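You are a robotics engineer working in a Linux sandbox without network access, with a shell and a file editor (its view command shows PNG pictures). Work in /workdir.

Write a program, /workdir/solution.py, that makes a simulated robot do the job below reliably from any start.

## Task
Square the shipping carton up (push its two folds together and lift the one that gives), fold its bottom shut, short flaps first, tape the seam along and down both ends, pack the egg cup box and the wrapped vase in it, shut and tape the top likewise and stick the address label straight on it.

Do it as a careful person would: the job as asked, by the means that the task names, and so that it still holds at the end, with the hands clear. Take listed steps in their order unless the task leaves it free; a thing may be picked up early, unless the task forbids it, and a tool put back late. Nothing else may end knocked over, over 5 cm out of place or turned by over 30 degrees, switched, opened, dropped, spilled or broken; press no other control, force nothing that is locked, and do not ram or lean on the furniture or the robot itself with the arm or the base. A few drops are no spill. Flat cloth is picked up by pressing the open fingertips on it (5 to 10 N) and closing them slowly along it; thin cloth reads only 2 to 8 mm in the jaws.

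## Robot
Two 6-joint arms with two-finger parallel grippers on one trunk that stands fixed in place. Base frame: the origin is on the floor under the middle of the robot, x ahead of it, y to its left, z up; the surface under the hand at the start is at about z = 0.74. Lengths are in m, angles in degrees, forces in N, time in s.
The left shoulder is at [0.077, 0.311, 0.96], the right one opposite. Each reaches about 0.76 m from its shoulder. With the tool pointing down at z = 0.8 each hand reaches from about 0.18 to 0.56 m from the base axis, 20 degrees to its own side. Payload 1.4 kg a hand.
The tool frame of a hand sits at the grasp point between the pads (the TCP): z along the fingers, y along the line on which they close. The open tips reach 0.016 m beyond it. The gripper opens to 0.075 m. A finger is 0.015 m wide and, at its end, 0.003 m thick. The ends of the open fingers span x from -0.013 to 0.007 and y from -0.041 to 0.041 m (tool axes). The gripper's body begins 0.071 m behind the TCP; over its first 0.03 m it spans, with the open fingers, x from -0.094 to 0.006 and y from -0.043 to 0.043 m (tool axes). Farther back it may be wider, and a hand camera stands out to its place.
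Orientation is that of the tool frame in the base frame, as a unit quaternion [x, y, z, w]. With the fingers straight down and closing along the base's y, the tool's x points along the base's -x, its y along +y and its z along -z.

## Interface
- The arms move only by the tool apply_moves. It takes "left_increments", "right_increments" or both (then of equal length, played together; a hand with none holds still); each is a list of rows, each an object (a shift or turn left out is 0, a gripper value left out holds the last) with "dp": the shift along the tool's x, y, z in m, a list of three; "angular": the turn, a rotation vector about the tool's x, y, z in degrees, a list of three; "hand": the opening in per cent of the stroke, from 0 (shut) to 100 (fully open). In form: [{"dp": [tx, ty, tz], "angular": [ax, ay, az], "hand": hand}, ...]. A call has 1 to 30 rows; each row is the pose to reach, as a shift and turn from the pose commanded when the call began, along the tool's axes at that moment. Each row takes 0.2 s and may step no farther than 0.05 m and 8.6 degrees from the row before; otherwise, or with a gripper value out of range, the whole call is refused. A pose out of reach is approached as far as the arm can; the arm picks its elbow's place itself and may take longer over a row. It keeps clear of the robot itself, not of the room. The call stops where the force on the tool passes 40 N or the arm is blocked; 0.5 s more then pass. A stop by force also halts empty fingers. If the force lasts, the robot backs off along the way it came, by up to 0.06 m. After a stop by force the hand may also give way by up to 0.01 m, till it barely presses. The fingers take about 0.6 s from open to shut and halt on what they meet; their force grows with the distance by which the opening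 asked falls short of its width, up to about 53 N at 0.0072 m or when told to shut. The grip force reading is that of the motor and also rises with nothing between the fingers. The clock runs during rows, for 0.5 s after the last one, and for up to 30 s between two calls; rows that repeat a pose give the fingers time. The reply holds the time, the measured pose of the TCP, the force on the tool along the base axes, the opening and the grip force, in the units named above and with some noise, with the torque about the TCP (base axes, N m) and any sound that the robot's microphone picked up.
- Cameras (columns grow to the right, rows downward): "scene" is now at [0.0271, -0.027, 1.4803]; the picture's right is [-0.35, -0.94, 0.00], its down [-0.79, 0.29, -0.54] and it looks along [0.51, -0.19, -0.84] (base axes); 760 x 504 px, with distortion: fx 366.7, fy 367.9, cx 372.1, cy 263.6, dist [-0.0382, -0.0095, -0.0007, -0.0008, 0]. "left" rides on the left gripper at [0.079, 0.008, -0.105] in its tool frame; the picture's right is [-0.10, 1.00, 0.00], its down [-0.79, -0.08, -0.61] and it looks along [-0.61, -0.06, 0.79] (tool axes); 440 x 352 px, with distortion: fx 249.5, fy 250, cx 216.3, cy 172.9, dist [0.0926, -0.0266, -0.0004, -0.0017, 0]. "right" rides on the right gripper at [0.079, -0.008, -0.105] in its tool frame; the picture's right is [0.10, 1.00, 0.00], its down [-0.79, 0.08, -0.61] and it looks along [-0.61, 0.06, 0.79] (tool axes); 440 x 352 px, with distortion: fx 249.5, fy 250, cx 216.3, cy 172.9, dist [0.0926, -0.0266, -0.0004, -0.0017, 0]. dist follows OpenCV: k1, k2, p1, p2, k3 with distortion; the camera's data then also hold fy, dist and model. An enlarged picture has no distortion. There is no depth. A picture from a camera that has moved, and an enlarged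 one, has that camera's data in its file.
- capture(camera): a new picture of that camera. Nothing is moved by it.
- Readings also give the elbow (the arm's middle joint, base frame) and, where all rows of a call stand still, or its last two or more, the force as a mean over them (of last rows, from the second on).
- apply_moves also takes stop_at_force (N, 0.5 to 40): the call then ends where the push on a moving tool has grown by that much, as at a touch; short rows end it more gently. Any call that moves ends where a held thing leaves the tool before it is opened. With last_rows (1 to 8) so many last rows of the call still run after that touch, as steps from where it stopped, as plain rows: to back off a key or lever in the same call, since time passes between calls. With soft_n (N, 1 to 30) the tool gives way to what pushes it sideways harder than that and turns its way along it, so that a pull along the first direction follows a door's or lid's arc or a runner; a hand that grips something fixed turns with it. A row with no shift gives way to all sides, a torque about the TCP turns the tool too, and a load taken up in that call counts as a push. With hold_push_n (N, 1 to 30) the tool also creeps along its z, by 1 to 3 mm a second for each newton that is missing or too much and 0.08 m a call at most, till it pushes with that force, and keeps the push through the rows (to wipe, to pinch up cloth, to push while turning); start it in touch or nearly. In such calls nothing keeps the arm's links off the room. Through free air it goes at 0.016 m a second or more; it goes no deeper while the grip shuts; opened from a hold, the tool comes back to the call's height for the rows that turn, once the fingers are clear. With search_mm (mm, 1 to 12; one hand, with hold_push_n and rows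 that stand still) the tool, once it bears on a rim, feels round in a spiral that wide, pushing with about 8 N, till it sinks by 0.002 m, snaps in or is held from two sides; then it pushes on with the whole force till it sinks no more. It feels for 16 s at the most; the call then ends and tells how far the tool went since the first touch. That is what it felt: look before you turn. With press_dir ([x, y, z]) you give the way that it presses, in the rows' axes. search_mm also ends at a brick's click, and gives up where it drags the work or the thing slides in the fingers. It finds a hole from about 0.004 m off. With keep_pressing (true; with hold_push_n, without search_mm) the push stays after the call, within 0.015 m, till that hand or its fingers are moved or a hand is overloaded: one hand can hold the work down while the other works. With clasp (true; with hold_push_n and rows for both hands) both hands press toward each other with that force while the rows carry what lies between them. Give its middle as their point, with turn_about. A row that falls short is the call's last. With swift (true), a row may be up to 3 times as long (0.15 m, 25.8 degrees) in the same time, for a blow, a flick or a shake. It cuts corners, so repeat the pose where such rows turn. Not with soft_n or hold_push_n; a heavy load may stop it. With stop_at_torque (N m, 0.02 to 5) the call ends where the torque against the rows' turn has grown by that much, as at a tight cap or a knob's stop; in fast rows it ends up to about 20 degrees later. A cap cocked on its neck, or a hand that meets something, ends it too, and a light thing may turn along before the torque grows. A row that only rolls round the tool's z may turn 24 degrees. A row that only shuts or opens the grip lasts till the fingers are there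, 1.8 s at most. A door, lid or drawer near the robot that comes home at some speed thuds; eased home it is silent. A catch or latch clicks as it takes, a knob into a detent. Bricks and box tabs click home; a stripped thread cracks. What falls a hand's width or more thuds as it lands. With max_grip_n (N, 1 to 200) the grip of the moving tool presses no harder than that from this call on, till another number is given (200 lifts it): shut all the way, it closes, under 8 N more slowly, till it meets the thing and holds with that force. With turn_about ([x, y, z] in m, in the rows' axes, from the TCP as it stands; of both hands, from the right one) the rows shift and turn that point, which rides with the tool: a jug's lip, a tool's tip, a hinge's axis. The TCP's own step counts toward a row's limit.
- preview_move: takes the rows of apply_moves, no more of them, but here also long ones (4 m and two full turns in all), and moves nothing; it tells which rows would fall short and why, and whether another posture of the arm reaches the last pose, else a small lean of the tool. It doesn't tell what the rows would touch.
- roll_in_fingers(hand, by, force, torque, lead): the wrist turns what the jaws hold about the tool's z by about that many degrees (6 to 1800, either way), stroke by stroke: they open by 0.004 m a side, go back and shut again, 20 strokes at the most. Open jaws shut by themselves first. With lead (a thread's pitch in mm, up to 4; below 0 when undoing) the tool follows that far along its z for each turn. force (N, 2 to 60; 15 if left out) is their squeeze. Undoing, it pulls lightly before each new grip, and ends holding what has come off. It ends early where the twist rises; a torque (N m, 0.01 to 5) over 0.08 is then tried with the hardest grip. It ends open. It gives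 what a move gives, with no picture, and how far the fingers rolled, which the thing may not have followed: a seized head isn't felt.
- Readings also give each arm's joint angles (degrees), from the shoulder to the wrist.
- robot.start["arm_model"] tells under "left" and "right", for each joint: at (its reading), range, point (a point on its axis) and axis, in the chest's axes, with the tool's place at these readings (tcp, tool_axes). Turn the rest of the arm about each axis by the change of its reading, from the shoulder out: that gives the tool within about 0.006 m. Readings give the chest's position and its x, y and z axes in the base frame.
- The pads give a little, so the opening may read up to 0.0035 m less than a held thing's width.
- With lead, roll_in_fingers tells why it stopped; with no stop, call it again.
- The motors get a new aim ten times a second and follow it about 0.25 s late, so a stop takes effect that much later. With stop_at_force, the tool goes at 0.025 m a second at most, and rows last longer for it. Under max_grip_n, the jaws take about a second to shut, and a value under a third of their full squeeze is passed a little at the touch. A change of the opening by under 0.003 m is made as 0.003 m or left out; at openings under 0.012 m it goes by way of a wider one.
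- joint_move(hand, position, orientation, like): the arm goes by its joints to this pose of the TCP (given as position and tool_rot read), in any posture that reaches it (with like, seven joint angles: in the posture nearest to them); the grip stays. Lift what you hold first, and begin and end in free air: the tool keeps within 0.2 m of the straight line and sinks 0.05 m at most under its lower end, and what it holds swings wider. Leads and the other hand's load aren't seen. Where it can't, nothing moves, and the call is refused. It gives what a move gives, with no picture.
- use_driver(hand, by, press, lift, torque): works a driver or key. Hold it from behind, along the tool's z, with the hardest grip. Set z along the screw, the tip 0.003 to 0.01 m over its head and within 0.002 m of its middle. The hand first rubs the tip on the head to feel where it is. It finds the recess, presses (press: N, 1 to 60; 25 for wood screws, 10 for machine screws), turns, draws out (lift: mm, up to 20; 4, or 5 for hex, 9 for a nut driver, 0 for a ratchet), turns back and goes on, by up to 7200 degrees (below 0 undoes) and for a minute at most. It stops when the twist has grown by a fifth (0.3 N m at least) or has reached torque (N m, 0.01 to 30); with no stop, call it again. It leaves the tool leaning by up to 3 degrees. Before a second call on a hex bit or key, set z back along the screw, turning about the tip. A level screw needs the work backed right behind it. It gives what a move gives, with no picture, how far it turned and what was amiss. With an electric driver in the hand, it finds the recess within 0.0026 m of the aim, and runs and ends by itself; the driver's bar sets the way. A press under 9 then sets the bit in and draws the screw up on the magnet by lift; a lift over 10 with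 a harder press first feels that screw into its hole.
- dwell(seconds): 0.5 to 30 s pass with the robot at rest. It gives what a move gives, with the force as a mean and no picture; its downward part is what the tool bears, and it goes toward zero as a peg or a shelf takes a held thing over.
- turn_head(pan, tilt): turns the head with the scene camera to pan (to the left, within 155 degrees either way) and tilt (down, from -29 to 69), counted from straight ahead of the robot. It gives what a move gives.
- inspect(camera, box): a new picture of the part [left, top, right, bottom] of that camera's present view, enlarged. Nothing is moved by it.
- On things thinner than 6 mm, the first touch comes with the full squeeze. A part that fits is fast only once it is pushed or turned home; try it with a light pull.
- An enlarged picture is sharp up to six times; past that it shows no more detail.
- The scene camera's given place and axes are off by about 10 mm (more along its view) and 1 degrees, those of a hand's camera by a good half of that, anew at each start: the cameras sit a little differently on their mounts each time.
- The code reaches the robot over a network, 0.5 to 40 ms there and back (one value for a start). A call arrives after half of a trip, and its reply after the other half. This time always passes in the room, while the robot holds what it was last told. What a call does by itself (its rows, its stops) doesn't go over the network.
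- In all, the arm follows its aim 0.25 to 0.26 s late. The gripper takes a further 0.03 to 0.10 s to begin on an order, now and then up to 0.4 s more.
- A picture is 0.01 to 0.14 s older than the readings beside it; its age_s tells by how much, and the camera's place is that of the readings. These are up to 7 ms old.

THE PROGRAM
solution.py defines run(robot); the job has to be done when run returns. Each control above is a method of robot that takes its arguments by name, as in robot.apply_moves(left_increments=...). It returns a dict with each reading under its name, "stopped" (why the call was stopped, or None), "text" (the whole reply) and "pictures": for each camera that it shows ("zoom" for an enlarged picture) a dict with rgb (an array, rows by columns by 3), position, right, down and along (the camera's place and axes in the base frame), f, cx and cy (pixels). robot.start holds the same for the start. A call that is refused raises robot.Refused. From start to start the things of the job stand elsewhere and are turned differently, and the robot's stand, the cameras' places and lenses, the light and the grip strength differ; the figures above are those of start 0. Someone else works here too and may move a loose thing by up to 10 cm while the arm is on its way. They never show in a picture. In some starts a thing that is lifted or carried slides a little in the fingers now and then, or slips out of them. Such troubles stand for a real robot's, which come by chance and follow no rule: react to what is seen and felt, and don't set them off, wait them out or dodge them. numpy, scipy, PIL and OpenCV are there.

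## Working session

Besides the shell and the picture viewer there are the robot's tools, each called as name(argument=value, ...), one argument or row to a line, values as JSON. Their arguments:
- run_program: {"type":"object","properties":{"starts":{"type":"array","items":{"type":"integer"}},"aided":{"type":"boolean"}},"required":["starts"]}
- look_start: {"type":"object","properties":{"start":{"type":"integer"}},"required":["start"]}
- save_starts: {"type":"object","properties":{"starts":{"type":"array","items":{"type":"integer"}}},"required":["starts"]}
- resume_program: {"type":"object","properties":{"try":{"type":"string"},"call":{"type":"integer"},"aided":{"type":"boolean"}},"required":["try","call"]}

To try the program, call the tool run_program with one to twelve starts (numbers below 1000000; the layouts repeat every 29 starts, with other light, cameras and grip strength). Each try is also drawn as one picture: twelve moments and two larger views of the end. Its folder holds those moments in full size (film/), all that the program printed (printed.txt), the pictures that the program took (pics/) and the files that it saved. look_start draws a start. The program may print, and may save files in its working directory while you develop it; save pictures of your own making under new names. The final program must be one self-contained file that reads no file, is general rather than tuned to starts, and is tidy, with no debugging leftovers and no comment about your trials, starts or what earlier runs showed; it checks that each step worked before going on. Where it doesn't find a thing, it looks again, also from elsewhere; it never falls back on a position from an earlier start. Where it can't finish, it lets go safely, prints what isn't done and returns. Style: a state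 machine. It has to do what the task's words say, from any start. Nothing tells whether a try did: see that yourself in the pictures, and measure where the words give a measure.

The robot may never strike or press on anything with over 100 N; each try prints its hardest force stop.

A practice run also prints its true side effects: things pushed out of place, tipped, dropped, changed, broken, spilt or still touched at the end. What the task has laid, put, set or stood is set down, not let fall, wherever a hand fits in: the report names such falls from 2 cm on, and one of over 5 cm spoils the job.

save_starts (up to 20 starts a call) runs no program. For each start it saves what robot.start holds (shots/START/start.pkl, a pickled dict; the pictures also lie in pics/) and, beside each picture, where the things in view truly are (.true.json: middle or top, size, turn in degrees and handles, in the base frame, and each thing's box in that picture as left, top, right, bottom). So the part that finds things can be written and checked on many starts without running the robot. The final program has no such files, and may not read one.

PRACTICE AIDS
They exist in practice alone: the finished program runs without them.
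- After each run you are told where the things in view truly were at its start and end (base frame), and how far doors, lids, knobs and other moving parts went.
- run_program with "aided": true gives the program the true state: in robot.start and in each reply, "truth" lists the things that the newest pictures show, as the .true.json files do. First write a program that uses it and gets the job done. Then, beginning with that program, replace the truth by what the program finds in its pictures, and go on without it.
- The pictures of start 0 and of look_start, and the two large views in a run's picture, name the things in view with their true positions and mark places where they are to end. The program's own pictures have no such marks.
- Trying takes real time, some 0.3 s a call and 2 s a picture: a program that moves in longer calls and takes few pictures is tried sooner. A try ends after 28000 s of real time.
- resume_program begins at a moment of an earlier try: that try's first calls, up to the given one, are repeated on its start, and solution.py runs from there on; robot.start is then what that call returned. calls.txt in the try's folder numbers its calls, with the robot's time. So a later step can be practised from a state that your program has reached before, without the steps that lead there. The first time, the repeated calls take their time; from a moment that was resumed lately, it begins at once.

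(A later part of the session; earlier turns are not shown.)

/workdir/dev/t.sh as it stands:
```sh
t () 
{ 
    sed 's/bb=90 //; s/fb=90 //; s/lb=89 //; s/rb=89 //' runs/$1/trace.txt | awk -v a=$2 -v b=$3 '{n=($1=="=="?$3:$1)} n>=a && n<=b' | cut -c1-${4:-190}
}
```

```bash
cd /workdir; cat dev/src/90_job*.py; ls dev/src; wc -l dev/src/*
```

```text
# ----------------------------------------------------------------------------- the state machine

class State(enum.Enum):
    SURVEY = "find the things"
    CLEAR = "move the wares out of the way"
    DRAW_IN = "draw the flat carton into place"
    OPEN_UP = "push the carton open"
    SQUARE = "square the carton"
    STAND_UP = "stand the carton up"
    FOLD_SHORT = "fold the short flaps"
    FOLD_LONG = "fold the long flaps"
    REACH_GUN = "get the tape gun within reach"
    TAKE_GUN = "take the tape gun"
    SET_GUN = "set the tape gun on the carton"
    TAPE_UP = "tape up the far end"
    TAPE_ALONG = "tape along the seam"
    TAPE_OVER = "tape over the near edge"
    TAPE_DOWN = "tape down the near end"
    CUT_TAPE = "cut the tape"
    CHECK_TAPE = "check the taped seam"
    LAY_GUN = "lay the tape gun down"
    TURN_OVER = "turn the carton over"
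    FETCH = "pick up a ware"
    PACK = "pack a ware"
    TAKE_LABEL = "take the label"
    STICK_LABEL = "lay the label on the carton"
    RUB_LABEL = "press the label down"
    TIDY = "put the tape gun back"
    DONE = "finish"


class Step(enum.Enum):
    SQUARE = "squaring the carton up"
    BOTTOM = "shutting and taping its bottom"
    PACK = "packing the wares"
    TOP = "shutting and taping its top"
    LABEL = "sticking the label on straight"
    TIDY = "putting the tape gun back"


class Job:
    """One method for each state: it looks, acts, checks the outcome and names the next state.

    The states from FOLD_SHORT to LAY_GUN are run twice, for the bottom and for the top.
    """

    VISITS = 12
    TIED_BY_TAPE = (State.TAPE_UP, State.TAPE_ALONG, State.TAPE_OVER, State.TAPE_DOWN, State.CUT_TAPE)
    AFTER_TROUBLE = {State.OPEN_UP: State.SQUARE, **dict.fromkeys((State.TAKE_GUN, *TIED_BY_TAPE), State.REACH_GUN)}
    PARKING = ((0.31, 0.58, 40), (0.42, 0.49, 40))
    TAPING_PLACE = Placed(0.445, -0.005, -24)

    def __init__(self, robot):
        self.rig = Rig(robot)
        self.eyes = Eyes(self.rig)
        self.state, self.visits, self.bottom_up = State.SURVEY, collections.Counter(), True
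        self.to_do, self.parked, self.unpacked = list(Step), {}, []
        self.tube = self.box = self.grasp = self.taping = self.label_roll = None
        self.gun = self.gun_home = self.held = self.feeder = self.trouble = None

    def tries(self):
        return self.visits[self.state, self.bottom_up]

    def step(self):
        self.visits[self.state, self.bottom_up] += 1
        try:
            self.state, self.trouble = getattr(self, self.state.name.lower())(), None
        except Trouble as trouble:
            self.trouble = trouble
            print(f"Trouble while trying to {self.state.value}: {trouble}.")
            for _ in range(3):
                with contextlib.suppress(Trouble):
                    self.recover()
                    break

    def recover(self):
        """Get ready to try the state again; while tape ties the gun to the carton, stay on it."""
        self.rig.ease()
        if self.state in self.TIED_BY_TAPE and self.rig.right.weight:
            self.taping.hold_again()
            return
        self.state = self.AFTER_TROUBLE.get(self.state, self.state)
        self.rig.withdraw()

    def give_up(self):
        """Lay down what the hands carry and bring them clear."""
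        rig = self.rig
        print(f"Could not {self.state.value}.")
        with contextlib.suppress(Trouble):
            if self.state in self.TIED_BY_TAPE:
                self.taping.lift_off()
        for _ in range(4):
            with contextlib.suppress(Trouble):
                rig.ease()
                rig.withdraw()
                self.put_gun_down(homeward=True)
                if rig.left.weight:
                    set_down(rig, self.grasp, self.parking_for(self.grasp.ware))
                    rig.rest()
                return

    # Making room and squaring up

    def survey(self):
        rig, eyes = self.rig, self.eyes
        rig.aside()
        if not calibrate(rig, eyes, eyes.find_flat()) and self.tries() < 2:
            return State.SURVEY
        rig.aside()
        self.tube = eyes.find_flat()
        eyes.note_backdrop(self.tube)
        self.gun_home = eyes.find_gun()
        self.feeder = Feeder(eyes.find_label())
        return State.CLEAR

    def parking_for(self, ware):
        return Item(ware, *self.PARKING[[*self.parked, ware].index(ware)])

    def pick_up(self, item):
        """Lift the item; if it lies too awkwardly for that, only slide it nearer and say no."""
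        self.grasp = take_hold(self.rig, self.eyes, item)
        if self.grasp.firm:
            lift(self.rig, self.grasp)
        else:
            draw_nearer(self.rig)
        return self.grasp.firm

    def clear(self):
        rig, eyes = self.rig, self.eyes
        if not rig.left.weight:
            items = [seek(rig, eyes, ware) for ware in (EGG_BOX, VASE) if ware not in self.parked]
            if not self.pick_up(min(items, key=lambda item: norm(item.point - rig.left.base))):
                return State.CLEAR
        place = self.parking_for(self.grasp.ware)
        set_down(rig, self.grasp, place)
        seen = eyes.item_under(rig.left, place) or seek(rig, eyes, place.ware)
        if norm(seen.point - place.point) > 0.03:
            raise Trouble(f"the {place.ware.name} is not where it was laid")
        self.parked[place.ware] = seen
        if len(self.parked) < 2:
            return State.CLEAR
        rig.rest()
        return State.DRAW_IN

    def draw_in(self):
        to = np.array([0.42, max(0.08, self.feeder.left_edge + 0.26), TABLE])
        for _ in range(8):
            self.tube = flat = self.eyes.find_flat()
            turn, far = wrap(-90 - flat.yaw), norm(to - flat.centre)
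            if abs(turn) < 4 and far < 0.015:
                return State.OPEN_UP
            drag_flat(self.rig, flat, to, 0 if far > 0.04 and abs(turn) > 25 else np.clip(turn, -45, 45))
        return State.DRAW_IN

    def open_up(self):
        flat = self.tube
        self.tube = Tube(*flat.at(-0.014)[:2], flat.yaw, 55)
        pop_open(self.rig, flat, (0.008, 0.007, 0.009)[(self.tries() - 1) % 3])
        return State.SQUARE

    def square(self):
        rig, eyes = self.rig, self.eyes
        self.tube = eyes.find_tube(self.tube)
        if self.tube.angle > 80:
            return State.STAND_UP
        if self.tube.angle < 25:
            return State.DRAW_IN
        to = Tube(self.tube.point[0], max(0.125, self.feeder.left_edge + 0.29), -90, self.tube.angle)
        if self.tube.point[1] > to.point[1] + 0.03:
            shove(rig, self.tube, to)
            self.tube = eyes.find_tube(to)
        set_square(rig, self.tube, 25)
        self.tube = Tube(*self.tube.at(-0.012)[:2], self.tube.yaw, 88)
        return State.SQUARE

    def stand_up(self):
        rig, eyes = self.rig, self.eyes
        self.box = Box(0.4, 0, -90, Box.ON_FLAPS, self.tube.angle - 90)
        if self.tries() == 1 or not eyes.measure_box(self.box):
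            self.tube = eyes.find_tube(self.tube)
            stand_up(rig, self.tube, self.box)
        self.box = eyes.find_box(self.box)
        self.to_do.remove(Step.SQUARE)
        return State.FOLD_SHORT

    # Shutting and taping

    def bring(self, place, slide, *more):
        """Slide the standing carton to this place, unless it is there."""
        for _ in range(3):
            self.box = self.eyes.find_box(self.box)
            if self.box.near(place, 0.018, 5):
                return
            before, self.box = self.box, self.box.changed(place)
            slide(self.rig, before, place, *more)
        self.box = self.eyes.find_box(self.box)

    def fold_short(self):
        self.bring(Placed(0.412, 0.005, -90), swivel)
        reached = fold_short_flaps(self.rig, self.box, 15)
        self.box = self.box.changed(flaps=(90, 90, 0, 0))
        return State.FOLD_LONG if reached > 125 else State.FOLD_SHORT

    def fold_long(self):
        self.put_gun_down()
        if self.box.flaps[3] < 25:
            self.bring(self.TAPING_PLACE, swivel)
        else:
            self.bring(self.TAPING_PLACE, swing, 3)
        self.box = self.box.changed(flaps=(90, 90, 30, 30))
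        short = fold_long_flaps(self.rig, self.box, 10)
        self.box = self.eyes.find_box(self.box.changed(flaps=(90, 90, 53, 53)))
        return State.REACH_GUN if short < 0.02 and min(self.box.flaps[2:]) > 46 else State.FOLD_LONG

    def look_at_gun(self):
        """Find the lying gun; where someone else has moved it, its home moves along."""
        self.rig.aside(self.rig.right)
        before, self.gun, home = self.gun, self.eyes.find_gun(), self.gun_home
        if isinstance(self.trouble, GunMoved):
            self.gun_home = Gun(*(home.point + self.gun.point - before.point)[:2],
                                home.yaw + self.gun.yaw - before.yaw)
        self.rig.rest(self.rig.right)

    def reach_gun(self):
        if not self.rig.right.weight:
            self.look_at_gun()
            if not handle_tilt(self.rig.right, self.gun):
                coax_gun(self.rig, self.eyes, self.gun, self.feeder)
                return State.REACH_GUN
        return State.TAKE_GUN

    def take_gun(self):
        rig = self.rig
        if not rig.right.weight:
            self.held = HeldGun()
            lift_gun(rig, self.eyes, self.gun)
        self.held = self.eyes.gun_in_hand(rig.right, self.held) or self.held
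        if not -12 < self.held.values[2] < 11.5 and self.tries() < 6:
            self.put_gun_down()
            return State.REACH_GUN
        return State.SET_GUN

    def put_gun_down(self, homeward=False):
        """Lay the gun where it was taken, or as near to its home as the hand can lay it."""
        arm = self.rig.right
        if arm.weight:
            self.held = self.eyes.gun_in_hand(arm, self.held) or self.held
            wanted = self.gun_home if homeward else self.gun
            lay_gun(self.rig, self.held, *laying_place(arm, self.held, wanted, self.feeder))

    def set_gun(self):
        rig, eyes = self.rig, self.eyes
        if not rig.right.weight:
            return State.REACH_GUN
        self.box = eyes.find_box(self.box)
        ready = self.box.near(self.TAPING_PLACE, 0.028, 8) and min(self.box.flaps[2:]) > 43
        if not ready and self.tries() < 4:
            return State.FOLD_LONG
        self.taping = Taping(rig, self.box, self.held)
        self.taping.approach()
        self.held = self.taping.held = eyes.gun_in_hand(rig.right, self.held) or self.held
        self.taping.find_the_end()
        return State.TAPE_UP

    def tape_up(self):
        self.taping.up_the_end()
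        return State.TAPE_ALONG

    def tape_along(self):
        self.taping.along_the_seam()
        return State.TAPE_OVER

    def tape_over(self):
        self.taping.over_the_edge()
        return State.TAPE_DOWN

    def tape_down(self):
        self.taping.down_the_end()
        return State.CUT_TAPE

    def cut_tape(self):
        if not self.trouble:
            self.taping.cut()
        return State.CHECK_TAPE

    def check_tape(self):
        if not self.trouble:
            self.taping.lift_off()
        self.box = self.eyes.find_box(self.box.changed(flaps=(90, 90, 75, 75)))
        if min(self.box.flaps[2:]) < 72 or not self.taping.whole:
            return State.FOLD_LONG
        if self.eyes.tape_depth(self.box) < (0.05 if self.tries() == 1 else 0.032):
            return State.SET_GUN
        self.box = self.box.changed(flaps=(90, 90, 90, 90))
        self.to_do.remove(Step.BOTTOM if self.bottom_up else Step.TOP)
        return State.LAY_GUN

    def lay_gun(self):
        self.put_gun_down(homeward=not self.bottom_up)
        return State.TURN_OVER if self.bottom_up else State.TAKE_LABEL

    # Packing and finishing

    def turn_over(self):
        self.box = self.eyes.find_box(self.box)
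        if self.eyes.stands_open(self.box):
            self.box, self.bottom_up = Box(*self.box.point[:2], self.box.yaw, Box.ON_BOTTOM), False
            return State.FETCH
        self.bring(Placed(0.43, np.clip(self.feeder.left_edge + 0.305, 0.14, 0.165), 20), swing, 3)
        turn_over(self.rig, self.box)
        return State.TURN_OVER

    def fetch(self):
        rig, eyes = self.rig, self.eyes
        rig.rest(rig.left)
        self.box = eyes.find_box(self.box)
        self.unpacked = [ware for ware in (VASE, EGG_BOX) if not eyes.shows_inside(ware, self.box)]
        if not self.unpacked:
            self.to_do.remove(Step.PACK)
            return State.FOLD_SHORT
        ware = self.unpacked[0]
        item, self.parked[ware] = self.parked[ware] or seek(rig, eyes, ware), None
        return State.PACK if self.pick_up(item) else State.FETCH

    def pack(self):
        if self.rig.left.weight:
            self.box = self.eyes.find_box(self.box)
            lay_in(self.rig, self.grasp, self.box, -1 if len(self.unpacked) > 1 else 1)
        return State.FETCH

    def take_label(self):
        rig, eyes = self.rig, self.eyes
        self.bring(Placed(0.45, 0.02, 22), swing, 4.5)
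        rig.aside(rig.right)
        label = eyes.find_label()
        rig.rest(rig.right)
        if norm(label.point - self.box.point) < 0.15:
            return State.RUB_LABEL
        self.label_roll = peel_label(rig, eyes, label)
        return State.STICK_LABEL

    def label_place(self):
        return Label(*self.box.at(0, -0.017)[:2], self.box.yaw, self.box.high + 0.001)

    def stick_label(self):
        rig = self.rig
        rig.fly({rig.right: Goal([0.3, 0.02, 1.04], aim(70, 0, self.label_roll), at=TIP)})
        held = self.eyes.label_in_hand(rig.right, self.label_roll)
        if held:
            lay_label(rig, self.label_place(), held)
        rig.rest()
        return State.RUB_LABEL

    def rub_label(self):
        rig, eyes = self.rig, self.eyes
        self.box = eyes.find_box(self.box)
        label = eyes.measure_label(self.label_place())
        if not label:
            return State.TAKE_LABEL
        for along in (0.04, 0, -0.04):
            press_on(rig, label, along)
            let_up(rig)
        rig.rest(rig.left)
        if abs(wrap(label.yaw - self.box.yaw, 180)) < 8:
            self.to_do.remove(Step.LABEL)
        return State.TIDY

    def tidy(self):
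        self.look_at_gun()
        rig, eyes, gun = self.rig, self.eyes, self.gun
        shift, turn = self.gun_home.centre - gun.centre, wrap(self.gun_home.yaw - gun.yaw)
        if norm(shift) < 0.033 and abs(turn) <= 23:
            self.to_do.remove(Step.TIDY)
            return State.DONE
        if abs(turn) > 23 and turn_gun(rig, eyes, gun, turn):
            return State.TIDY
        if turn < -23 or shift @ unit(gun.point - rig.right.base) < -0.01:
            gun_nearer(rig, eyes, gun, 0.03)
        else:
            gun_farther(rig, eyes, gun, shift, turn)
        return State.TIDY


def run(robot):
    job = Job(robot)
    while job.state is not State.DONE and job.tries() < Job.VISITS:
        job.step()
    if job.state is not State.DONE:
        job.give_up()
    print(f"Not done: {', '.join(step.value for step in job.to_do)}." if job.to_do else "The job is done.")
10_geometry.py
20_arm.py
30_rig.py
40_vision.py
45_things.py
48_eyes.py
50_wares.py
55_square.py
60_flaps.py
70_tape.py
80_label.py
90_job.py
   103 dev/src/10_geometry.py
   208 dev/src/20_arm.py
   242 dev/src/30_rig.py
   181 dev/src/40_vision.py
   186 dev/src/45_things.py
   366 dev/src/48_eyes.py
   184 dev/src/50_wares.py
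   178 dev/src/55_square.py
   130 dev/src/60_flaps.py
   368 dev/src/70_tape.py
    82 dev/src/80_label.py
   390 dev/src/90_job.py
  2618 total
```

```bash
cd /workdir; cat dev/src/20_arm.py dev/src/30_rig.py
```

```text
# ---------------------------------------------------------------------------------------- arms

TCP = np.zeros(3)
TIP = np.array([0, 0, 0.016])
OPEN = 0.075


class Arm:
    """Kinematics and give of one arm, and what it was last told.

    Joints: base yaw, shoulder, elbow, wrist pitch, wrist yaw, roll.  They are springs with
    friction, so the pose sent leads the pose wanted by the deflection that the wanted push, the
    load and the friction need, plus a bias learnt from the readings.
    """

    UPPER, FORE, FORE_OFFSET, WRIST, TOOL, TOOL_OFFSET, SHOULDER = (
        0.264, 0.245, 0.06, 0.074, 0.1664, 0.044, 0.02)
    STIFFNESS = np.radians([80, 80, 80, 10, 10, 10.0])
    FRICTION = np.array([0.2, 1.0, 0.7, 0.8, 0.75, 0.75])

    def __init__(self, name):
        self.name = name
        self.side = 1 if name == "left" else -1
        self.base = self.read_base = np.array([0.06, 0.3 * self.side, 0.96])
        self.offsets = np.zeros(6)
        inward, outward = 100, 140
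        self.low = np.array([-(inward if self.side > 0 else outward), -88, 21, -88, -88, -118.0])
        self.high = np.array([outward if self.side > 0 else inward, 118, 175, 88, 88, 118.0])
        self.adrift = False
        self.carry()

    def carry(self, weight=0.0, at=TCP, rests=None):
        """Note the weight that the hand carries, and where it rests with it."""
        self.weight, self.weight_at = weight, at
        self.rests = rests or Goal([0.33, 0.36 * self.side, 1.0], aim(-10 * self.side, 55))

    def read(self, reply):
        self.posture = j = reply[f"{self.name}_joint angles"]
        side = self.side
        self.reading = (np.array(reply[f"{self.name}_position"]),
                        np.array([-side * j[0], j[1], j[3], j[4], side * (j[5] - 90), -side * j[6]]))
        self.joints = self.reading[1] + self.offsets
        self.position, self.axes = self.true_pose(self.reading)
        self.width = reply[f"{self.name}_width"]

    def read_pose(self, q):
        """The tool's pose as the robot reckons it from these joint readings."""
        position, axes = self.pose_at(q)
        return position - self.base + self.read_base, axes

    def true_pose(self, reading):
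        position, q = reading
        true_position, axes = self.pose_at(q + self.offsets)
        return position + true_position - self.read_pose(q)[0], axes

    def calibrate(self, offsets, error):
        """Set how far the joints are off their readings, and the TCP when it points down."""
        q = np.array([-8 * self.side, 30, 85, 65, 0, 0])
        self.offsets = offsets
        self.base = self.read_base + error + self.pose_at(q)[0] - self.pose_at(q + offsets)[0]

    def stay(self):
        """Want the pose that the tool has, and no push."""
        self.wanted = self.pose_at(self.joints)
        self.wrench, self.drag, self.bias, self.slack = np.zeros((4, 6))
        self.joints_before, self.leaves_from, self.short_move = self.joints, None, False

    def increments(self, rows):
        """Rows of joint angles and openings in the form that the robot takes."""
        position, axes = self.read_pose(self.sent)
        steps = []
        for q, width, _ in rows:
            pose = self.read_pose(q)
            steps.append({"dp": (axes.T @ (pose[0] - position)).tolist(),
                          "angular": rotvec(axes.T @ pose[1]).tolist()})
            if width is not None:
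                steps[-1]["hand"] = float(np.clip(100 * width / OPEN, 0, 100))
        return steps

    def relax(self):
        """Forget the bias that was learnt in touch with something."""
        self.bias = np.zeros(6)

    def at(self, point):
        """Where a point of the tool is."""
        return self.position + self.axes @ point

    def aimed(self, point=TCP):
        """Where a point of the tool is wanted."""
        return self.wanted[0] + self.wanted[1] @ point

    def lag(self, point=TCP):
        return self.aimed(point) - self.at(point)

    def chain(self, q):
        """The tool's pose, a point on each joint's axis, and these axes."""
        axes = rot(Z, q[0])
        across, shoulder = axes[:, 1], self.base + self.SHOULDER * axes[:, 0]
        axes = axes @ rot(Y, q[1])
        elbow = shoulder + self.UPPER * axes[:, 2]
        axes = axes @ rot(Y, q[2] - 90)
        wrist = elbow + axes @ [self.FORE, 0, self.FORE_OFFSET]
        axes = axes @ rot(Y, q[3])
        hand, up = wrist + self.WRIST * axes[:, 0], axes[:, 2]
        axes = axes @ rot(Z, q[4]) @ rot(X, q[5])
        pose = hand + axes @ [self.TOOL, 0, -self.TOOL_OFFSET], axes @ FORWARD
        return (pose, np.array([self.base, shoulder, elbow, wrist, hand, hand]),
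                np.array([Z, across, across, across, up, axes[:, 0]]))

    def pose_at(self, q):
        return self.chain(q)[0]

    def solve(self, position, axes):
        """The joint angles of a tool pose, or None beyond the arm's length."""
        hand = position - self.TOOL * axes[:, 2] - self.TOOL_OFFSET * axes[:, 0] - self.base
        base_yaw = yaw_of(hand)
        _, y, z = (rot(Z, -base_yaw) @ axes).T
        wrist_yaw = atan2(z[1], np.hypot(z[0], z[2]))
        pitch = wrap(atan2(-z[2], z[0]) - 60) + 60
        y = rot(Z, -wrist_yaw) @ rot(Y, -pitch) @ y
        out = norm(hand[:2]) - self.SHOULDER - self.WRIST * cos(pitch)
        up = hand[2] + self.WRIST * sin(pitch)
        fore = np.hypot(self.FORE, self.FORE_OFFSET)
        bend = (out ** 2 + up ** 2 - self.UPPER ** 2 - fore ** 2) / (2 * self.UPPER * fore)
        if abs(bend) > 1:
            return None
        bend = np.degrees(np.arccos(bend))
        shoulder = atan2(out, up) - atan2(fore * sin(bend), self.UPPER + fore * cos(bend))
        elbow = bend + atan2(self.FORE_OFFSET, self.FORE)
        return np.array([base_yaw, shoulder, elbow, pitch + 90 - shoulder - elbow, wrist_yaw,
                         atan2(y[2], y[1])])

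    def joints_for(self, position, axes):
        q = self.solve(position, axes)
        if q is None:
            raise Trouble(f"the {self.name} hand cannot reach {np.round(position, 2)}")
        return q

    def room(self, point, axes, at=TCP):
        """How far the joints are from their limits and the trunk with this tool point there."""
        q = self.solve(point - axes @ at, axes)
        if q is None:
            return -90
        q = q - self.offsets
        return min((q - self.low).min(), (self.high - q).min(), q[2] - 26,
                   max(69 + self.side * q[0], 35 - q[1]))

    def first_in_reach(self, goals, room=5):
        for goal in goals:
            if self.room(goal.point, goal.axes, goal.at) >= room:
                return goal
        raise Trouble(f"the {self.name} hand cannot reach {np.round(goal.point, 2)}")

    def torques(self, q, wrench):
        (position, _), points, axes = self.chain(q)
        return np.cross(axes, position - points) @ wrench[:3] + axes @ wrench[3:]

    def deflection(self, q, wrench):
        """How far the joints give under the load and under this push of the tool."""
        lift = self.weight * Z
        load = np.r_[lift, np.cross(self.pose_at(q)[1] @ self.weight_at, lift)]
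        return self.torques(q, wrench + load) / self.STIFFNESS

    def spare_lead(self, q, wrench):
        """How far the lead can be taken back while friction holds a heavy load where it is."""
        if self.weight < 3 or wrench.any():
            return np.zeros(6)
        return 0.8 * self.FRICTION * (np.sign(self.deflection(q, wrench)) + self.drag)

    def learn(self, bearing=False, gain=0.8):
        """Split what the joints trail into friction and bias.

        While the tool is bearing on something, nothing is learnt along its push.
        """
        q = self.joints
        lag = self.sent + self.slack + self.offsets - q - self.deflection(q, self.wrench)
        step = q - self.joints_before
        if not self.short_move:
            step = np.where(np.abs(self.drag) > 0.99, self.drag, 0)
        moving = gain * (lag - self.FRICTION * np.sign(step) - self.bias)
        stuck = np.clip(self.bias, lag - self.FRICTION, lag + self.FRICTION) - self.bias
        change = np.where(np.abs(step) > 0.3, moving, stuck)
        if bearing and self.wrench.any():
            torques = self.torques(q, self.wrench)
            give = torques / self.STIFFNESS
            along = give * (torques @ change) / (torques @ give)
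            change, lag = change - along, lag - along
        self.bias = self.bias + change
        self.drag = np.clip((lag - self.bias) / self.FRICTION, -1, 1)
        self.joints_before, self.leaves_from, self.short_move = q, q, True

    def links(self):
        """The light-coloured links as (end, end, radius)."""
        _, (_, shoulder, elbow, wrist, hand, _), _ = self.chain(self.joints)
        return [(shoulder, elbow, 0.07), (elbow, wrist, 0.075), (wrist, hand, 0.05)]


class Goal:
    """Where a point of the tool goes, the tool's axes and opening there, and its push.

    Whatever is None stays as it is.
    """

    def __init__(self, point=None, axes=None, width=None, push=(0, 0, 0), at=TCP):
        self.point, self.axes, self.width, self.at = point, axes, width, np.asarray(at, float)
        self.push = None if push is None else np.asarray(push, float)


# -------------------------------------------------------------------------------------- motion

class Rig:
    """Moves both arms along legs; a leg is a dict that gives some arms a Goal each."""

    ROW_TIME, ROWS, ROW_SHIFT, ROW_TURN, ROW_FORCE = 0.2, 28, 0.046, 8, 4
    ASTRAY = 0.075

    def __init__(self, robot):
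        self.robot = robot
        self.left, self.right = self.arms = Arm("left"), Arm("right")
        self.sounds = collections.Counter()
        for arm in self.arms:
            arm.read(robot.start)
            arm.sent = arm.reading[1]
            arm.stay()

    def call(self, name, **arguments):
        try:
            reply = getattr(self.robot, name)(**arguments)
        except self.robot.Refused as refusal:
            raise Trouble(f"{name} was refused: {refusal}") from refusal
        if "left_position" in reply:
            for arm in self.arms:
                arm.read(reply)
        for line in re.findall(r"heard:(.*)", reply.get("text", "")):
            self.sounds.update(re.findall(r"\w+", line))
        return reply

    def heard(self, sound):
        """How often this sound came since the last time of asking."""
        return self.sounds.pop(sound, 0)

    def wait(self, seconds):
        self.call("dwell", seconds=seconds)

    def move(self, *legs, speed=0.15, turn=35, by_joints=False, **options):
        """Play the legs one after the other, in straight lines or by the joints."""
        arms = [arm for arm in self.arms if any(arm in leg for leg in legs)]
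        rows = {arm: [] for arm in arms}
        plan = {arm: (arm.wanted, arm.wrench) for arm in arms}
        for leg in legs:
            paths = {arm: Path(arm, *plan[arm], leg.get(arm, Goal(push=None)), by_joints)
                     for arm in arms}
            count = max(path.rows_needed(speed, turn) for path in paths.values())
            for arm, path in paths.items():
                rows[arm] += [path.row(i / count) for i in range(1, count + 1)]
                plan[arm] = path.end, path.wrenches[1]
        commands = {arm: self._lead(arm, rows[arm]) for arm in arms}
        for arm in arms:
            arm.wanted, arm.wrench = plan[arm]
        self._send(commands, options)
        for arm in arms:
            if norm(arm.lag()) > self.ASTRAY:
                raise Trouble(f"the {arm.name} hand is held off its way")

    @staticmethod
    def _lead(arm, rows):
        """The joint angles to send so that the soft joints come to those wanted."""
        last = arm.joints_for(*arm.wanted) if arm.leaves_from is None else arm.leaves_from
        arm.leaves_from, commands = None, []
        for q, wrench, width in rows:
            arm.drag, last = np.clip(arm.drag + (q - last) / 0.4, -1, 1), q
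            led = q + arm.deflection(q, wrench) + arm.FRICTION * arm.drag + arm.bias
            commands.append((np.clip(led - arm.offsets, arm.low + 1, arm.high - 1), width,
                             arm.spare_lead(q, wrench)))
        return commands

    def _spread(self, commands):
        """The commands with more rows put in where a step is too long."""
        last = {arm: arm.sent for arm in commands}
        spread = {arm: [] for arm in commands}
        for row in zip(*commands.values()):
            parts = 1
            for arm, (q, *_) in zip(commands, row):
                start, end = arm.pose_at(last[arm]), arm.pose_at(q)
                parts = max(parts, int(np.ceil(max(norm(end[0] - start[0]) / self.ROW_SHIFT,
                                                   angle_between(start[1], end[1]) / self.ROW_TURN))))
            for arm, (q, *more) in zip(commands, row):
                spread[arm] += [(part, *more) for part in np.linspace(last[arm], q, parts + 1)[1:]]
                last[arm] = q
        return spread

    def _play(self, batch, options):
        """Make one call.

        An arm that ends it far behind its lead counts as blocked, so spare lead is taken back.
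        """
        slacken, steps = any(rows[-1][2].any() for rows in batch.values()), {}
        for arm, rows in batch.items():
            arm.joints_before, arm.short_move = arm.joints, len(rows) <= 6
            q, width, arm.slack = rows[-1]
            rows = rows + slacken * [rows[-1], (q - arm.slack, width, None)]
            steps[arm], arm.sent = arm.increments(rows), rows[-1][0]
        reply = self.call("apply_moves", **{f"{arm.name}_increments": steps[arm] for arm in steps}, **options)
        if not reply["stopped"]:
            for arm in steps:
                self._check_reached(arm, len(steps[arm]), reply["text"])
        return reply["stopped"]

    def _send(self, commands, options):
        """Send the commands, so many rows a call.

        Empty fingers that were astride something also count as having lost it; they go on.
        """
        while any(commands.values()):
            commands = self._spread(commands)
            stopped = self._play({arm: rows[:self.ROWS] for arm, rows in commands.items()}, options)
            if not stopped:
                commands = {arm: rows[self.ROWS:] for arm, rows in commands.items()}
                continue
            for arm in self.arms:
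                arm.sent, arm.adrift = arm.reading[1], True
            lost = re.search(r"row (\d+).*held thing left", stopped)
            if not lost or any(arm.weight for arm in commands):
                for arm in self.arms:
                    arm.stay()
                raise Trouble(f"the move was stopped: {stopped}")
            commands = {arm: rows[int(lost[1]) - 1:] for arm, rows in commands.items()}

    def _check_reached(self, arm, last_row, text):
        short = re.search(rf"{arm.name} hand out of reach[^:]*:([^(]*)(.*)", text)
        if short and (str(last_row) in re.findall(r"\d+", short[1]) or "other arm" in short[2]):
            arm.sent, arm.adrift = arm.reading[1], True
            self.anchor(arm)
            raise Trouble(f"the {arm.name} arm is in the robot's own way")

    def go(self, arm, *goal, speed=0.15, turn=35, **more):
        """Move one arm in a straight line."""
        self.move({arm: Goal(*goal, **more)}, speed=speed, turn=turn)

    def fly(self, *legs):
        """Move briskly through free air, by the joints."""
        self.move(*legs, speed=0.22, turn=40, by_joints=True)

    def jaws(self, arm, width, force=200):
        self.move({arm: Goal(width=width, push=None)}, max_grip_n=force)

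    def settle(self, *arms, within=0.003):
        """Take up what the arms are still off their goals."""
        for _ in range(3):
            off = [arm for arm in arms
                   if norm(arm.lag()) > within or angle_between(arm.wanted[1], arm.axes) > 1.5]
            if not off:
                return
            for arm in off:
                arm.learn()
            self.move({arm: Goal(push=None) for arm in off})

    def track(self, *legs, tries=1, within=0.005, bearing=False, **pace):
        """Play the legs one call each, learning from each call what the joints trail."""
        for leg in legs:
            for _ in range(tries):
                for arm in leg:
                    arm.learn(bearing)
                self.move(leg, **pace)
                if all(norm(arm.lag(goal.at)) < within for arm, goal in leg.items()):
                    break

    def relax(self):
        for arm in self.arms:
            arm.relax()

    def rest(self, *arms):
        """Bring these hands (or both) up beside the work."""
        self.relax()
        self.fly({arm: arm.rests for arm in arms or self.arms})
        for arm in arms or self.arms:
            arm.adrift |= norm(arm.lag()) > 0.025
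            self.anchor(arm)

    def anchor(self, arm):
        """After a stop, what the arm was last told is known only roughly: tell it anew."""
        if arm.adrift:
            position, axes = arm.read_pose(arm.sent)
            position = position + arm.reading[0] - arm.read_pose(arm.reading[1])[0]
            self.call("joint_move", hand=arm.name, position=position.tolist(), like=list(arm.posture),
                      orientation=Rotation.from_matrix(axes).as_quat().tolist())
            arm.adrift = False

    def aside(self, *arms):
        """Swing these hands (or both) out of the head's view."""
        self.fly({arm: Goal([0.21, 0.56 * arm.side, 1.0], aim(60 * arm.side, 55))
                  for arm in arms or self.arms})

    def ease(self):
        """Stop pushing where the hands are, and note what is no longer between the fingers."""
        for arm in self.arms:
            arm.stay()
        with contextlib.suppress(Trouble):
            self.move({arm: Goal() for arm in self.arms})
        for arm in self.arms:
            if arm.width < 0.012:
                arm.carry()

    def withdraw(self):
        """Let go of what is not being carried, back the hands off and rest them."""
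        for arm in self.arms:
            if not arm.weight and arm.width > 0.0008:
                self.jaws(arm, min(arm.width + 0.015, OPEN))
        for back, up in ((0.02, 0.02), (0.02, 0.07), (0.01, 0.08)):
            for arm in self.arms:
                point = arm.aimed() - back * (not arm.weight) * arm.wanted[1][:, 2] + up * Z
                if point[2] < arm.rests.point[2] + 0.1 and arm.room(point, arm.wanted[1]) > 0:
                    self.go(arm, point, speed=0.08)
        self.rest()


class Path:
    """One arm's part of a leg."""

    def __init__(self, arm, start, wrench, goal, by_joints):
        self.arm, self.start, self.goal, self.by_joints = arm, start, goal, by_joints
        axes = start[1] if goal.axes is None else goal.axes
        begin = start[0] + start[1] @ goal.at
        self.points = begin, begin if goal.point is None else np.asarray(goal.point, float)
        self.end = self.points[1] - axes @ goal.at, axes
        self.joints = arm.joints_for(*start), arm.joints_for(*self.end)
        self.turn = rotvec(axes @ start[1].T)
        self.wrenches = wrench, (wrench if goal.push is None
                                 else np.r_[goal.push, np.cross(axes @ goal.at, goal.push)])

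    def rows_needed(self, speed, turn):
        shift = max(norm(self.end[0] - self.start[0]), norm(self.points[1] - self.points[0]))
        angle = max(norm(self.turn), self.by_joints * np.abs(self.joints[1] - self.joints[0]).max())
        force = np.abs(self.wrenches[1] - self.wrenches[0])[:3].max()
        rows = max(shift / speed / Rig.ROW_TIME, angle / turn / Rig.ROW_TIME, force / Rig.ROW_FORCE)
        return max(1, int(np.ceil(rows - 1e-6)))

    def row(self, part):
        """Joint angles, wrench and opening this far along."""
        def between(ends):
            return ends[0] + (ends[1] - ends[0]) * part

        if self.by_joints:
            q = between(self.joints)
        else:
            axes = turned(self.turn * part) @ self.start[1]
            q = self.arm.joints_for(between(self.points) - axes @ self.goal.at, axes)
        return q, between(self.wrenches), self.goal.width
```

```bash
cd /workdir; . dev/t.sh; t 138_start2900 155 190 230; echo; t 138_start2907 165 200 230
```

```text
156 set_square:1609 | r [0.429,-0.089,0.919] d[0,-2,-4] r1 F[0,0,-1] w37.1
157 set_square:1611 | l [0.333,0.357,1.006] d[3,-3,6] r2 F[-1,1,-2] w0.0 | r [0.333,-0.358,1.004] d[3,2,4] r1 F[1,0,1] w37.1
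== SQUARE 159
160 find_tube ([0.433, 0.129], -88) angle 92 err [0.0, -0.0] 0.0 lw=92 front [0.436, 0.029, 0.742] -88/0
== STAND_UP 162
163 find_tube ([0.433, 0.129], -88) angle 92 err [0.0, -0.0] 0.1 lw=92 front [0.436, 0.029, 0.742] -88/0
164 stand_up:1626 | r [0.272,-0.054,0.945] d[-2,-3,-2] r1 F[0,0,1] w44.9
165 stand_up:1628 | r [0.285,-0.027,0.884] d[-3,-8,-18] r5 F[0,-1,1] w44.9
166 stand_up:1629 | r [0.291,-0.017,0.915] d[3,3,13] r3 F[1,0,-1] w44.9
167 stand_up:1629 | r [0.29,-0.019,0.904] d[2,1,2] r1 F[0,0,2] w44.9
168 stand_up:1629 | r [0.289,-0.019,0.909] d[1,0,7] r1 F[0,-1,-1] w44.9
169 stand_up:1630 | r [0.329,0.017,0.891] d[-2,5,2] r1 F[-2,-1,1] w44.9
170 stand_up:1631 | r [0.332,0.016,0.891] d[0,4,2] r1 F[0,0,1] w44.9
171 stand_up:1631 | r [0.332,0.011,0.89] d[0,-1,1] r0 F[-1,1,2] w44.9
172 stand_up:1632 | r [0.336,0.011,0.903] d[4,-1,14] r4 F[1,0,1] w3.1
172 stand_up:1635 | r [0.336,0.011,0.903] d[4,-1,14] r4 F[1,0,1] w3.1
173 recover:2306 | l [0.327,0.359,1.004] d[0,0,0] r0 F[1,0,0] w0.0 | r [0.336,0.012,0.906] d[0,1,3] r1 F[0,0,0] w3.1
174 recover:2311 | r [0.336,0.012,0.906] d[0,1,3] r1 F[1,0,1] w17.9
175 recover:2311 | l [0.316,0.36,1.04] d[0,0,0] r1 F[0,0,-2] w0.0
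176 recover:2311 | r [0.324,-0.005,0.932] d[1,-1,5] r1 F[1,0,-1] w17.9
177 recover:2311 | r [0.312,-0.018,1.005] d[2,0,3] r1 F[0,0,-1] w17.9
178 recover:2311 | r [0.305,-0.027,1.09] d[1,-1,6] r2 F[0,0,-1] w17.9
179 recover:2311 | l [0.331,0.36,0.999] d[1,0,-1] r1 F[1,0,1] w0.0 | r [0.331,-0.36,0.997] d[1,0,-3] r0 F[-2,0,0] w17.9
== STAND_UP 181
183 find_box ([0.273, 0.007], -101) skew -2 flaps [10.0, -0.0, 30.0, -34.0] err [-42.0, 6.0] -0.1 lw=85 front [0.283, 0.013, 0.798] -101/28
== FOLD_SHORT 185
186 find_box ([0.268, 0.008], -101) skew -3 flaps [10.0, -0.0, 34.0, -46.0] err [-47.0, 7.0] -0.2 lw=85 front [0.283, 0.013, 0.798] -101/28
187 swivel:1692 | l [0.342,0.024,1.014] d[-2,1,-7] r1 F[-1,0,-1] w53.4
188 swivel:1693 | l [0.343,0.022,1.022] d[-1,-1,1] r1 F[-2,0,-1] w53.4
189 swivel:1694 | l [0.345,0.022,0.971] d[1,-1,2] r0 F[0,0,1] w53.4
190 swivel:1696 | l [0.346,0.021,0.969] d[2,-2,0] r0 F[1,0,1] w0.0

165 stand_up:1626 | r [0.263,-0.051,0.942] d[-2,-3,-5] r2 F[0,1,0] w45.1
166 stand_up:1628 | r [0.278,-0.021,0.893] d[-1,-3,-9] r2 F[1,0,1] w45.1
167 stand_up:1629 | r [0.281,-0.017,0.904] d[1,1,2] r1 F[-1,0,-1] w45.1
168 stand_up:1630 | r [0.325,0.019,0.895] d[1,6,7] r2 F[-1,-1,2] w45.1
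169 stand_up:1631 | r [0.323,0.016,0.894] d[-1,3,5] r1 F[0,0,1] w45.1
170 stand_up:1631 | r [0.324,0.011,0.885] d[0,-2,-4] r1 F[0,1,0] w45.1
171 stand_up:1631 | r [0.323,0.011,0.883] d[-1,-2,-6] r1 F[-1,1,0] w45.1
172 stand_up:1632 | r [0.329,0.015,0.905] d[5,1,16] r4 F[0,0,1] w3.3
173 stand_up:1635 | r [0.477,-0.022,0.966] d[6,-4,-2] r1 F[-2,0,-2] w3.1
174 stand_up:1638 | r [0.465,-0.019,0.979] d[-6,-1,14] r1 F[2,-1,4] w3.1
176 stand_up:1639 | r [0.463,-0.021,0.973] d[-8,-3,8] r2 F[1,0,0] w38.1
177 recover:2306 | l [0.329,0.361,1.005] d[0,0,0] r0 F[0,-1,0] w0.0 | r [0.463,-0.021,0.973] d[0,0,0] r0 F[0,0,0] w38.1
178 recover:2311 | r [0.463,-0.021,0.973] d[0,0,0] r0 F[0,0,0] w53.0
179 recover:2311 | l [0.319,0.363,1.041] d[1,0,0] r1 F[0,0,-1] w0.0
180 recover:2311 | r [0.465,-0.033,1.007] d[2,1,0] r1 F[-2,-1,-1] w53.0
181 recover:2311 | l [0.329,0.361,0.998] d[-1,1,-2] r0 F[0,0,0] w0.0 | r [0.329,-0.358,1.001] d[-1,2,1] r1 F[2,0,2] w53.0
== STAND_UP 183
185 find_box ([0.392, -0.0], -90) skew -0 flaps [1.0, -2.0, 6.0, -5.0] err [-1.0, -3.0] -0.8 lw=89 front [0.321, 0.003, 0.864] -89/90
== FOLD_SHORT 187
188 find_box ([0.392, -0.0], -90) skew -0 flaps [1.0, -2.0, 6.0, -5.0] err [-1.0, -3.0] -1.1 lw=89 front [0.321, 0.003, 0.864] -89/90
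189 swivel:1692 | l [0.462,0.029,1.018] d[-2,-1,-3] r1 F[-3,0,-2] w52.6
190 swivel:1693 | l [0.464,0.03,1.024] d[0,1,3] r0 F[-2,1,0] w52.6
191 swivel:1694 | l [0.462,0.03,0.963] d[-1,1,-6] r1 F[3,0,1] w52.6
192 swivel:1695 | l [0.466,0.029,0.969] d[2,-1,0] r1 F[3,-1,1] w52.6
193 swivel:1696 | l [0.466,0.028,0.97] d[2,-1,1] r1 F[1,0,0] w3.1
194 swivel:1698 | l [0.482,0.035,0.97] d[-1,0,1] r0 F[-3,0,-1] w3.1
195 swivel:1700 | l [0.484,0.035,0.974] d[1,0,5] r1 F[-2,1,-1] w44.7
196 swivel:1701 | l [0.49,0.033,1.036] d[7,-2,12] r4 F[-3,0,0] w44.7
197 swivel:1702 | l [0.328,0.359,1.002] d[-2,-1,2] r1 F[0,0,1] w44.7
198 find_box ([0.408, 0.007], -90) skew -0 flaps [1.0, -2.0, 6.0, -5.0] err [-2.0, -3.0] -1.0 lw=89 front [0.338, 0.011, 0.864] -90/90
199 fold_short_flaps:1668 | l [0.405,0.163,1.001] d[0,2,-3] r1 F[-2,1,0] w0.0 | r [0.41,-0.149,0.999] d[-1,-2,-5] r1 F[-2,0,0] w0.0
200 fold_short_flaps:1669 | l [0.397,0.133,0.96] d[-8,1,-4] r2 F[0,1,0] w0.0 | r [0.406,-0.118,0.958] d[-5,-2,-6] r2 F[1,0,0] w0.0
```

```bash
cd /workdir; cat dev/src/10_geometry.py dev/src/45_things.py; grep -h "cannot reach\|own way" runs/13[3-8]_*/printed.txt | sort | uniq -c
```

```text
"""Square up, tape, pack and label a shipping carton with two arms.

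The file holds, in this order: geometry, a model of the soft arms, the layer that moves them,
vision (shapes fitted to colour outlines), the handling skills and the state machine of the job.
Lengths are in metres, angles in degrees, forces in newtons, all in the robot's base frame.
"""
import collections
import contextlib
import enum
import itertools
import re

import cv2
import numpy as np
from scipy.optimize import least_squares, minimize
from scipy.spatial.transform import Rotation

X, Y, Z = np.eye(3)
TABLE = 0.74


class Trouble(Exception):
    """A step did not go as planned."""


class GunMoved(Trouble):
    """The tape gun is no longer where it was seen, though the robot has not touched it."""


# ------------------------------------------------------------------------------------ geometry

def sin(angle):
    return np.sin(np.radians(angle))


def cos(angle):
    return np.cos(np.radians(angle))


def atan2(y, x):
    return np.degrees(np.arctan2(y, x))


def wrap(angle, period=360):
    return (angle + period / 2) % period - period / 2


def norm(vector):
    return float(np.linalg.norm(vector))


def unit(vector):
    return np.asarray(vector, float) / norm(vector)


def heading(yaw):
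    """The level unit vector at this yaw."""
    return np.array([cos(yaw), sin(yaw), 0.0])


def yaw_of(vector):
    return atan2(vector[1], vector[0])


def at_height(point, z):
    return np.array([point[0], point[1], z])


def rot(axis, angle):
    x, y, z = unit(axis)
    cross = np.array([[0, -z, y], [z, 0, -x], [-y, x, 0]])
    return np.eye(3) + sin(angle) * cross + (1 - cos(angle)) * cross @ cross


def rotvec(matrix):
    return Rotation.from_matrix(matrix).as_rotvec(degrees=True)


def turned(vector):
    return Rotation.from_rotvec(vector, degrees=True).as_matrix()


def angle_between(first, second):
    return norm(rotvec(first @ second.T))


def frame(z, x=None, y=None):
    """Axes with this z, and with x or y as near as can be to the one given."""
    z = unit(z)
    if x is None:
        x = np.cross(y, z)
    x = unit(x - z * (z @ x))
    return np.column_stack([x, np.cross(z, x), z])


FORWARD = frame(X, x=-Z)


def aim(yaw, pitch, roll=0):
    """Tool axes pointing along yaw and down by pitch; without roll the jaws are level."""
    return rot(Z, yaw) @ rot(Y, pitch) @ rot(X, roll) @ FORWARD


# ------------------------------------------------------------------------ the things of the job

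LONG, SHORT, HEIGHT, FLAP, CARD = 0.2, 0.14, 0.106, 0.07, 0.0037


def cuboid(centre, axes, size, chamfer=0.0):
    signs = np.array(list(itertools.product((-1, 1), repeat=3)))
    halves = np.asarray(size) / 2 - chamfer * (1 - np.eye(3))
    return centre + np.vstack([signs * half for half in halves]) @ axes.T


class Placed:
    """Something on the table: a point of it, its yaw and its level axes ex and ey."""

    def __init__(self, x, y, yaw):
        self.point, self.yaw = np.array([x, y, TABLE]), yaw
        self.ex, self.ey = heading(yaw), heading(yaw + 90)

    def at(self, along=0.0, across=0.0, up=0.0):
        return self.point + along * self.ex + across * self.ey + up * Z

    def toward(self, other, part):
        """The place this part of the way to another one."""
        point = self.point + part * (other.point - self.point)
        return Placed(*point[:2], self.yaw + part * wrap(other.yaw - self.yaw))

    def near(self, other, shift, turn):
        return norm(other.point - self.point) < shift and abs(wrap(other.yaw - self.yaw)) < turn


class Tube(Placed):
    """The carton lying on its front wall, flat or opened by `angle`.

    Its point is the middle of the fold that stays on the table; ex runs over the front wall to
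    the other fold and the bottom flaps lie toward -ey.
    """

    def __init__(self, x, y, yaw, angle=2):
        super().__init__(x, y, yaw)
        self.angle = angle
        self.centre = self.at((LONG + SHORT * cos(angle)) / 2)

    def shape(self):
        side = cos(self.angle) * self.ex + sin(self.angle) * Z
        fold, walls, flaps = self.at(up=CARD), [], []
        for way, length in ((self.ex, LONG), (side, SHORT), (-self.ex, LONG), (-side, SHORT)):
            outer = fold + CARD * np.cross(self.ey, way)
            for part, more, half in ((walls, 0.002, HEIGHT / 2), (flaps, -0.002, HEIGHT / 2 + FLAP)):
                part += [outer + along * way + across * self.ey
                         for along in (-more, length + more) for across in (-half, half)]
            fold = fold + length * way
        return [walls, flaps]


class Box(Placed):
    """The standing carton, with its long walls along ex and its front wall toward -ey.

    `high` is the height of the upper hinges.  The upper flaps (short at -ex and +ex, long at -ey
    and +ey) are folded in by `flaps`, and the short walls are out of square by `skew`.
    """

    ON_FLAPS, ON_BOTTOM = 0.179, 0.110

    def __init__(self, x, y, yaw, high, skew=0.0, flaps=(0, 0, 0, 0)):
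        super().__init__(x, y, yaw)
        self.high, self.skew, self.flaps = high, skew, tuple(flaps)

    def changed(self, place=None, flaps=None):
        place = place or self
        return Box(*place.point[:2], place.yaw, self.high, self.skew, flaps or self.flaps)

    def shape(self):
        along, across = (LONG / 2 + 0.002) * self.ex, (SHORT / 2 + 0.002) * heading(self.yaw + 90 + self.skew)
        parts = [[self.at(up=up) + a * along + b * across
                  for up in (0, self.high) for a in (-1, 1) for b in (-1, 1)]]
        hinges = ((-along, across), (along, across), (-across, along), (across, along))
        for (out, half), angle in zip(hinges, self.flaps):
            way = cos(angle) * Z - sin(angle) * unit(out)
            parts.append([self.at(up=self.high) + out + end * 0.97 * half + r * way
                          for end in (-1, 1) for r in (0, FLAP)])
        return parts


Ware = collections.namedtuple("Ware", "name colour size chamfer grip_depth")
EGG_BOX = Ware("egg cup box", PINK, (0.1, 0.054, 0.046), 0.0, 0.002)
VASE = Ware("wrapped vase", MINT, (0.125, 0.046, 0.044), 0.007, 0.008)


class Item(Placed):
    """One of the wares, lying with its length along ex."""

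    def __init__(self, ware, x, y, yaw, floor=0.0):
        super().__init__(x, y, yaw)
        self.ware, self.centre = ware, self.at(up=floor + ware.size[2] / 2)

    def shape(self):
        return [cuboid(self.centre, rot(Z, self.yaw), self.ware.size, self.ware.chamfer)]


class Label(Placed):
    """The address label, its red band toward ex; it bends in three strips."""

    LENGTH, WIDTH, STRIP, ON_FEEDER = 0.114, 0.076, 0.038, 0.075

    def __init__(self, x, y, yaw, high=ON_FEEDER):
        super().__init__(x, y, yaw)
        self.centre = self.at(up=high)

    def shape(self):
        return [cuboid(self.centre, rot(Z, self.yaw), (self.LENGTH, self.WIDTH, 0))]

    def band(self):
        return [cuboid(self.centre + 0.047 * self.ex, rot(Z, self.yaw), (0.02, self.WIDTH, 0))]


class Feeder(Placed):
    """The block that holds out the label."""

    HALF = 0.06

    def __init__(self, label):
        super().__init__(*label.at(0.026)[:2], label.yaw)
        self.left_edge = self.point[1] + self.HALF * np.abs(self.ex).sum()

    def gap(self, gun):
        """How far the gun's roll is from it."""
        offset = np.abs((gun.point - self.point) @ rot(Z, self.yaw))
        return norm(np.maximum(offset - self.HALF, 0)) - Gun.RADIUS


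class HeldLabel:
    """The label between the fingers of a hand that is rolled by `roll`.

    It lies `aside` of them, reaches `deep` into them, is turned by `twist` and droops at each crease.
    """

    DEEP = 0.014

    def __init__(self, roll, aside=0.0, deep=DEEP, twist=0.0, droop=0.0):
        self.roll, self.values, self.face = roll, (aside, deep, twist, droop), np.sign(roll) * Y
        self.twist = rot(self.face, twist)
        self.edge = TIP + self.twist @ (aside * X - deep * Z)
        self.crease = self.edge + Label.STRIP * self.twist[:, 2]

    def shape(self, arm):
        angles = self.values[3] * np.arange(3)[:, None]
        strips = Label.STRIP * (cos(angles) * self.twist[:, 2] - sin(angles) * self.face)
        ends, half = self.edge + np.cumsum([TCP, *strips], axis=0), Label.WIDTH / 2 * self.twist[:, 0]
        return [[arm.at(end + side * half) for end in ends[first:first + 2] for side in (-1, 1)]
                for first in range(3)]


class Gun(Placed):
    """The tape gun lying on its side; its point is under the roll and its handle runs along ex."""

    RADIUS, MIDDLE, TOP = 0.055, 0.029, 0.054
    WEIGHT, ROLLER = (0.017, 0.009), np.array([-0.106, 0.061, 0])
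    HUB = np.array([0.038 * heading(a) + 0.025 * Z for a in range(0, 360, 20)])
    HANDLE = cuboid(np.array([0.129, 0.026, 0]), np.eye(3), (0.118, 0.02, 0.032), 0.002)

    @classmethod
    def red_parts(cls, origin, axes):
        return [origin + part @ axes.T for part in (cls.HUB, cls.HANDLE)]

    def __init__(self, x, y, yaw):
        super().__init__(x, y, yaw)
        self.centre = self.at(0.035, 0.009)

    def shape(self):
        return self.red_parts(self.at(up=self.MIDDLE), rot(Z, self.yaw))


class HeldGun:
    """The tape gun in the tool's axes: how far out its roll is, how deep it sits, how it has swung."""

    OUT = 0.095

    def __init__(self, out=OUT, deep=-0.009, swing=0.0):
        self.values, self.swing = (out, deep, swing), rot(Y, swing)
        self.origin, self.axes = deep * Z + self.swing @ (out, -0.024, 0), self.swing @ np.diag([-1, 1, -1])
        self.roller = self.origin + self.axes @ Gun.ROLLER

    def shape(self, arm):
        return Gun.red_parts(arm.at(self.origin), arm.axes @ self.axes)


      1 Trouble while trying to check the taped seam: the right arm is in the robot's own way.
      1 Trouble while trying to fold the long flaps: the right arm is in the robot's own way.
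     11 Trouble while trying to get the tape gun within reach: the right hand cannot reach [ 0.81 -0.39  0.79].
      1 Trouble while trying to get the tape gun within reach: the right hand cannot reach [ 0.81 -0.4   0.79].
      7 Trouble while trying to put the tape gun back: the right hand cannot reach [ 0.83 -0.36  0.79].
      8 Trouble while trying to put the tape gun back: the right hand cannot reach [ 0.84 -0.35  0.79].
      2 Trouble while trying to set the tape gun on the carton: the left hand cannot reach [ 0.71 -0.19  1.01].
      1 Trouble while trying to set the tape gun on the carton: the left hand cannot reach [ 0.87 -0.1   0.98].
      2 Trouble while trying to stand the carton up: the right arm is in the robot's own way.
      1 Trouble while trying to stand the carton up: the right hand cannot reach [ 0.47 -0.02  0.97].
```

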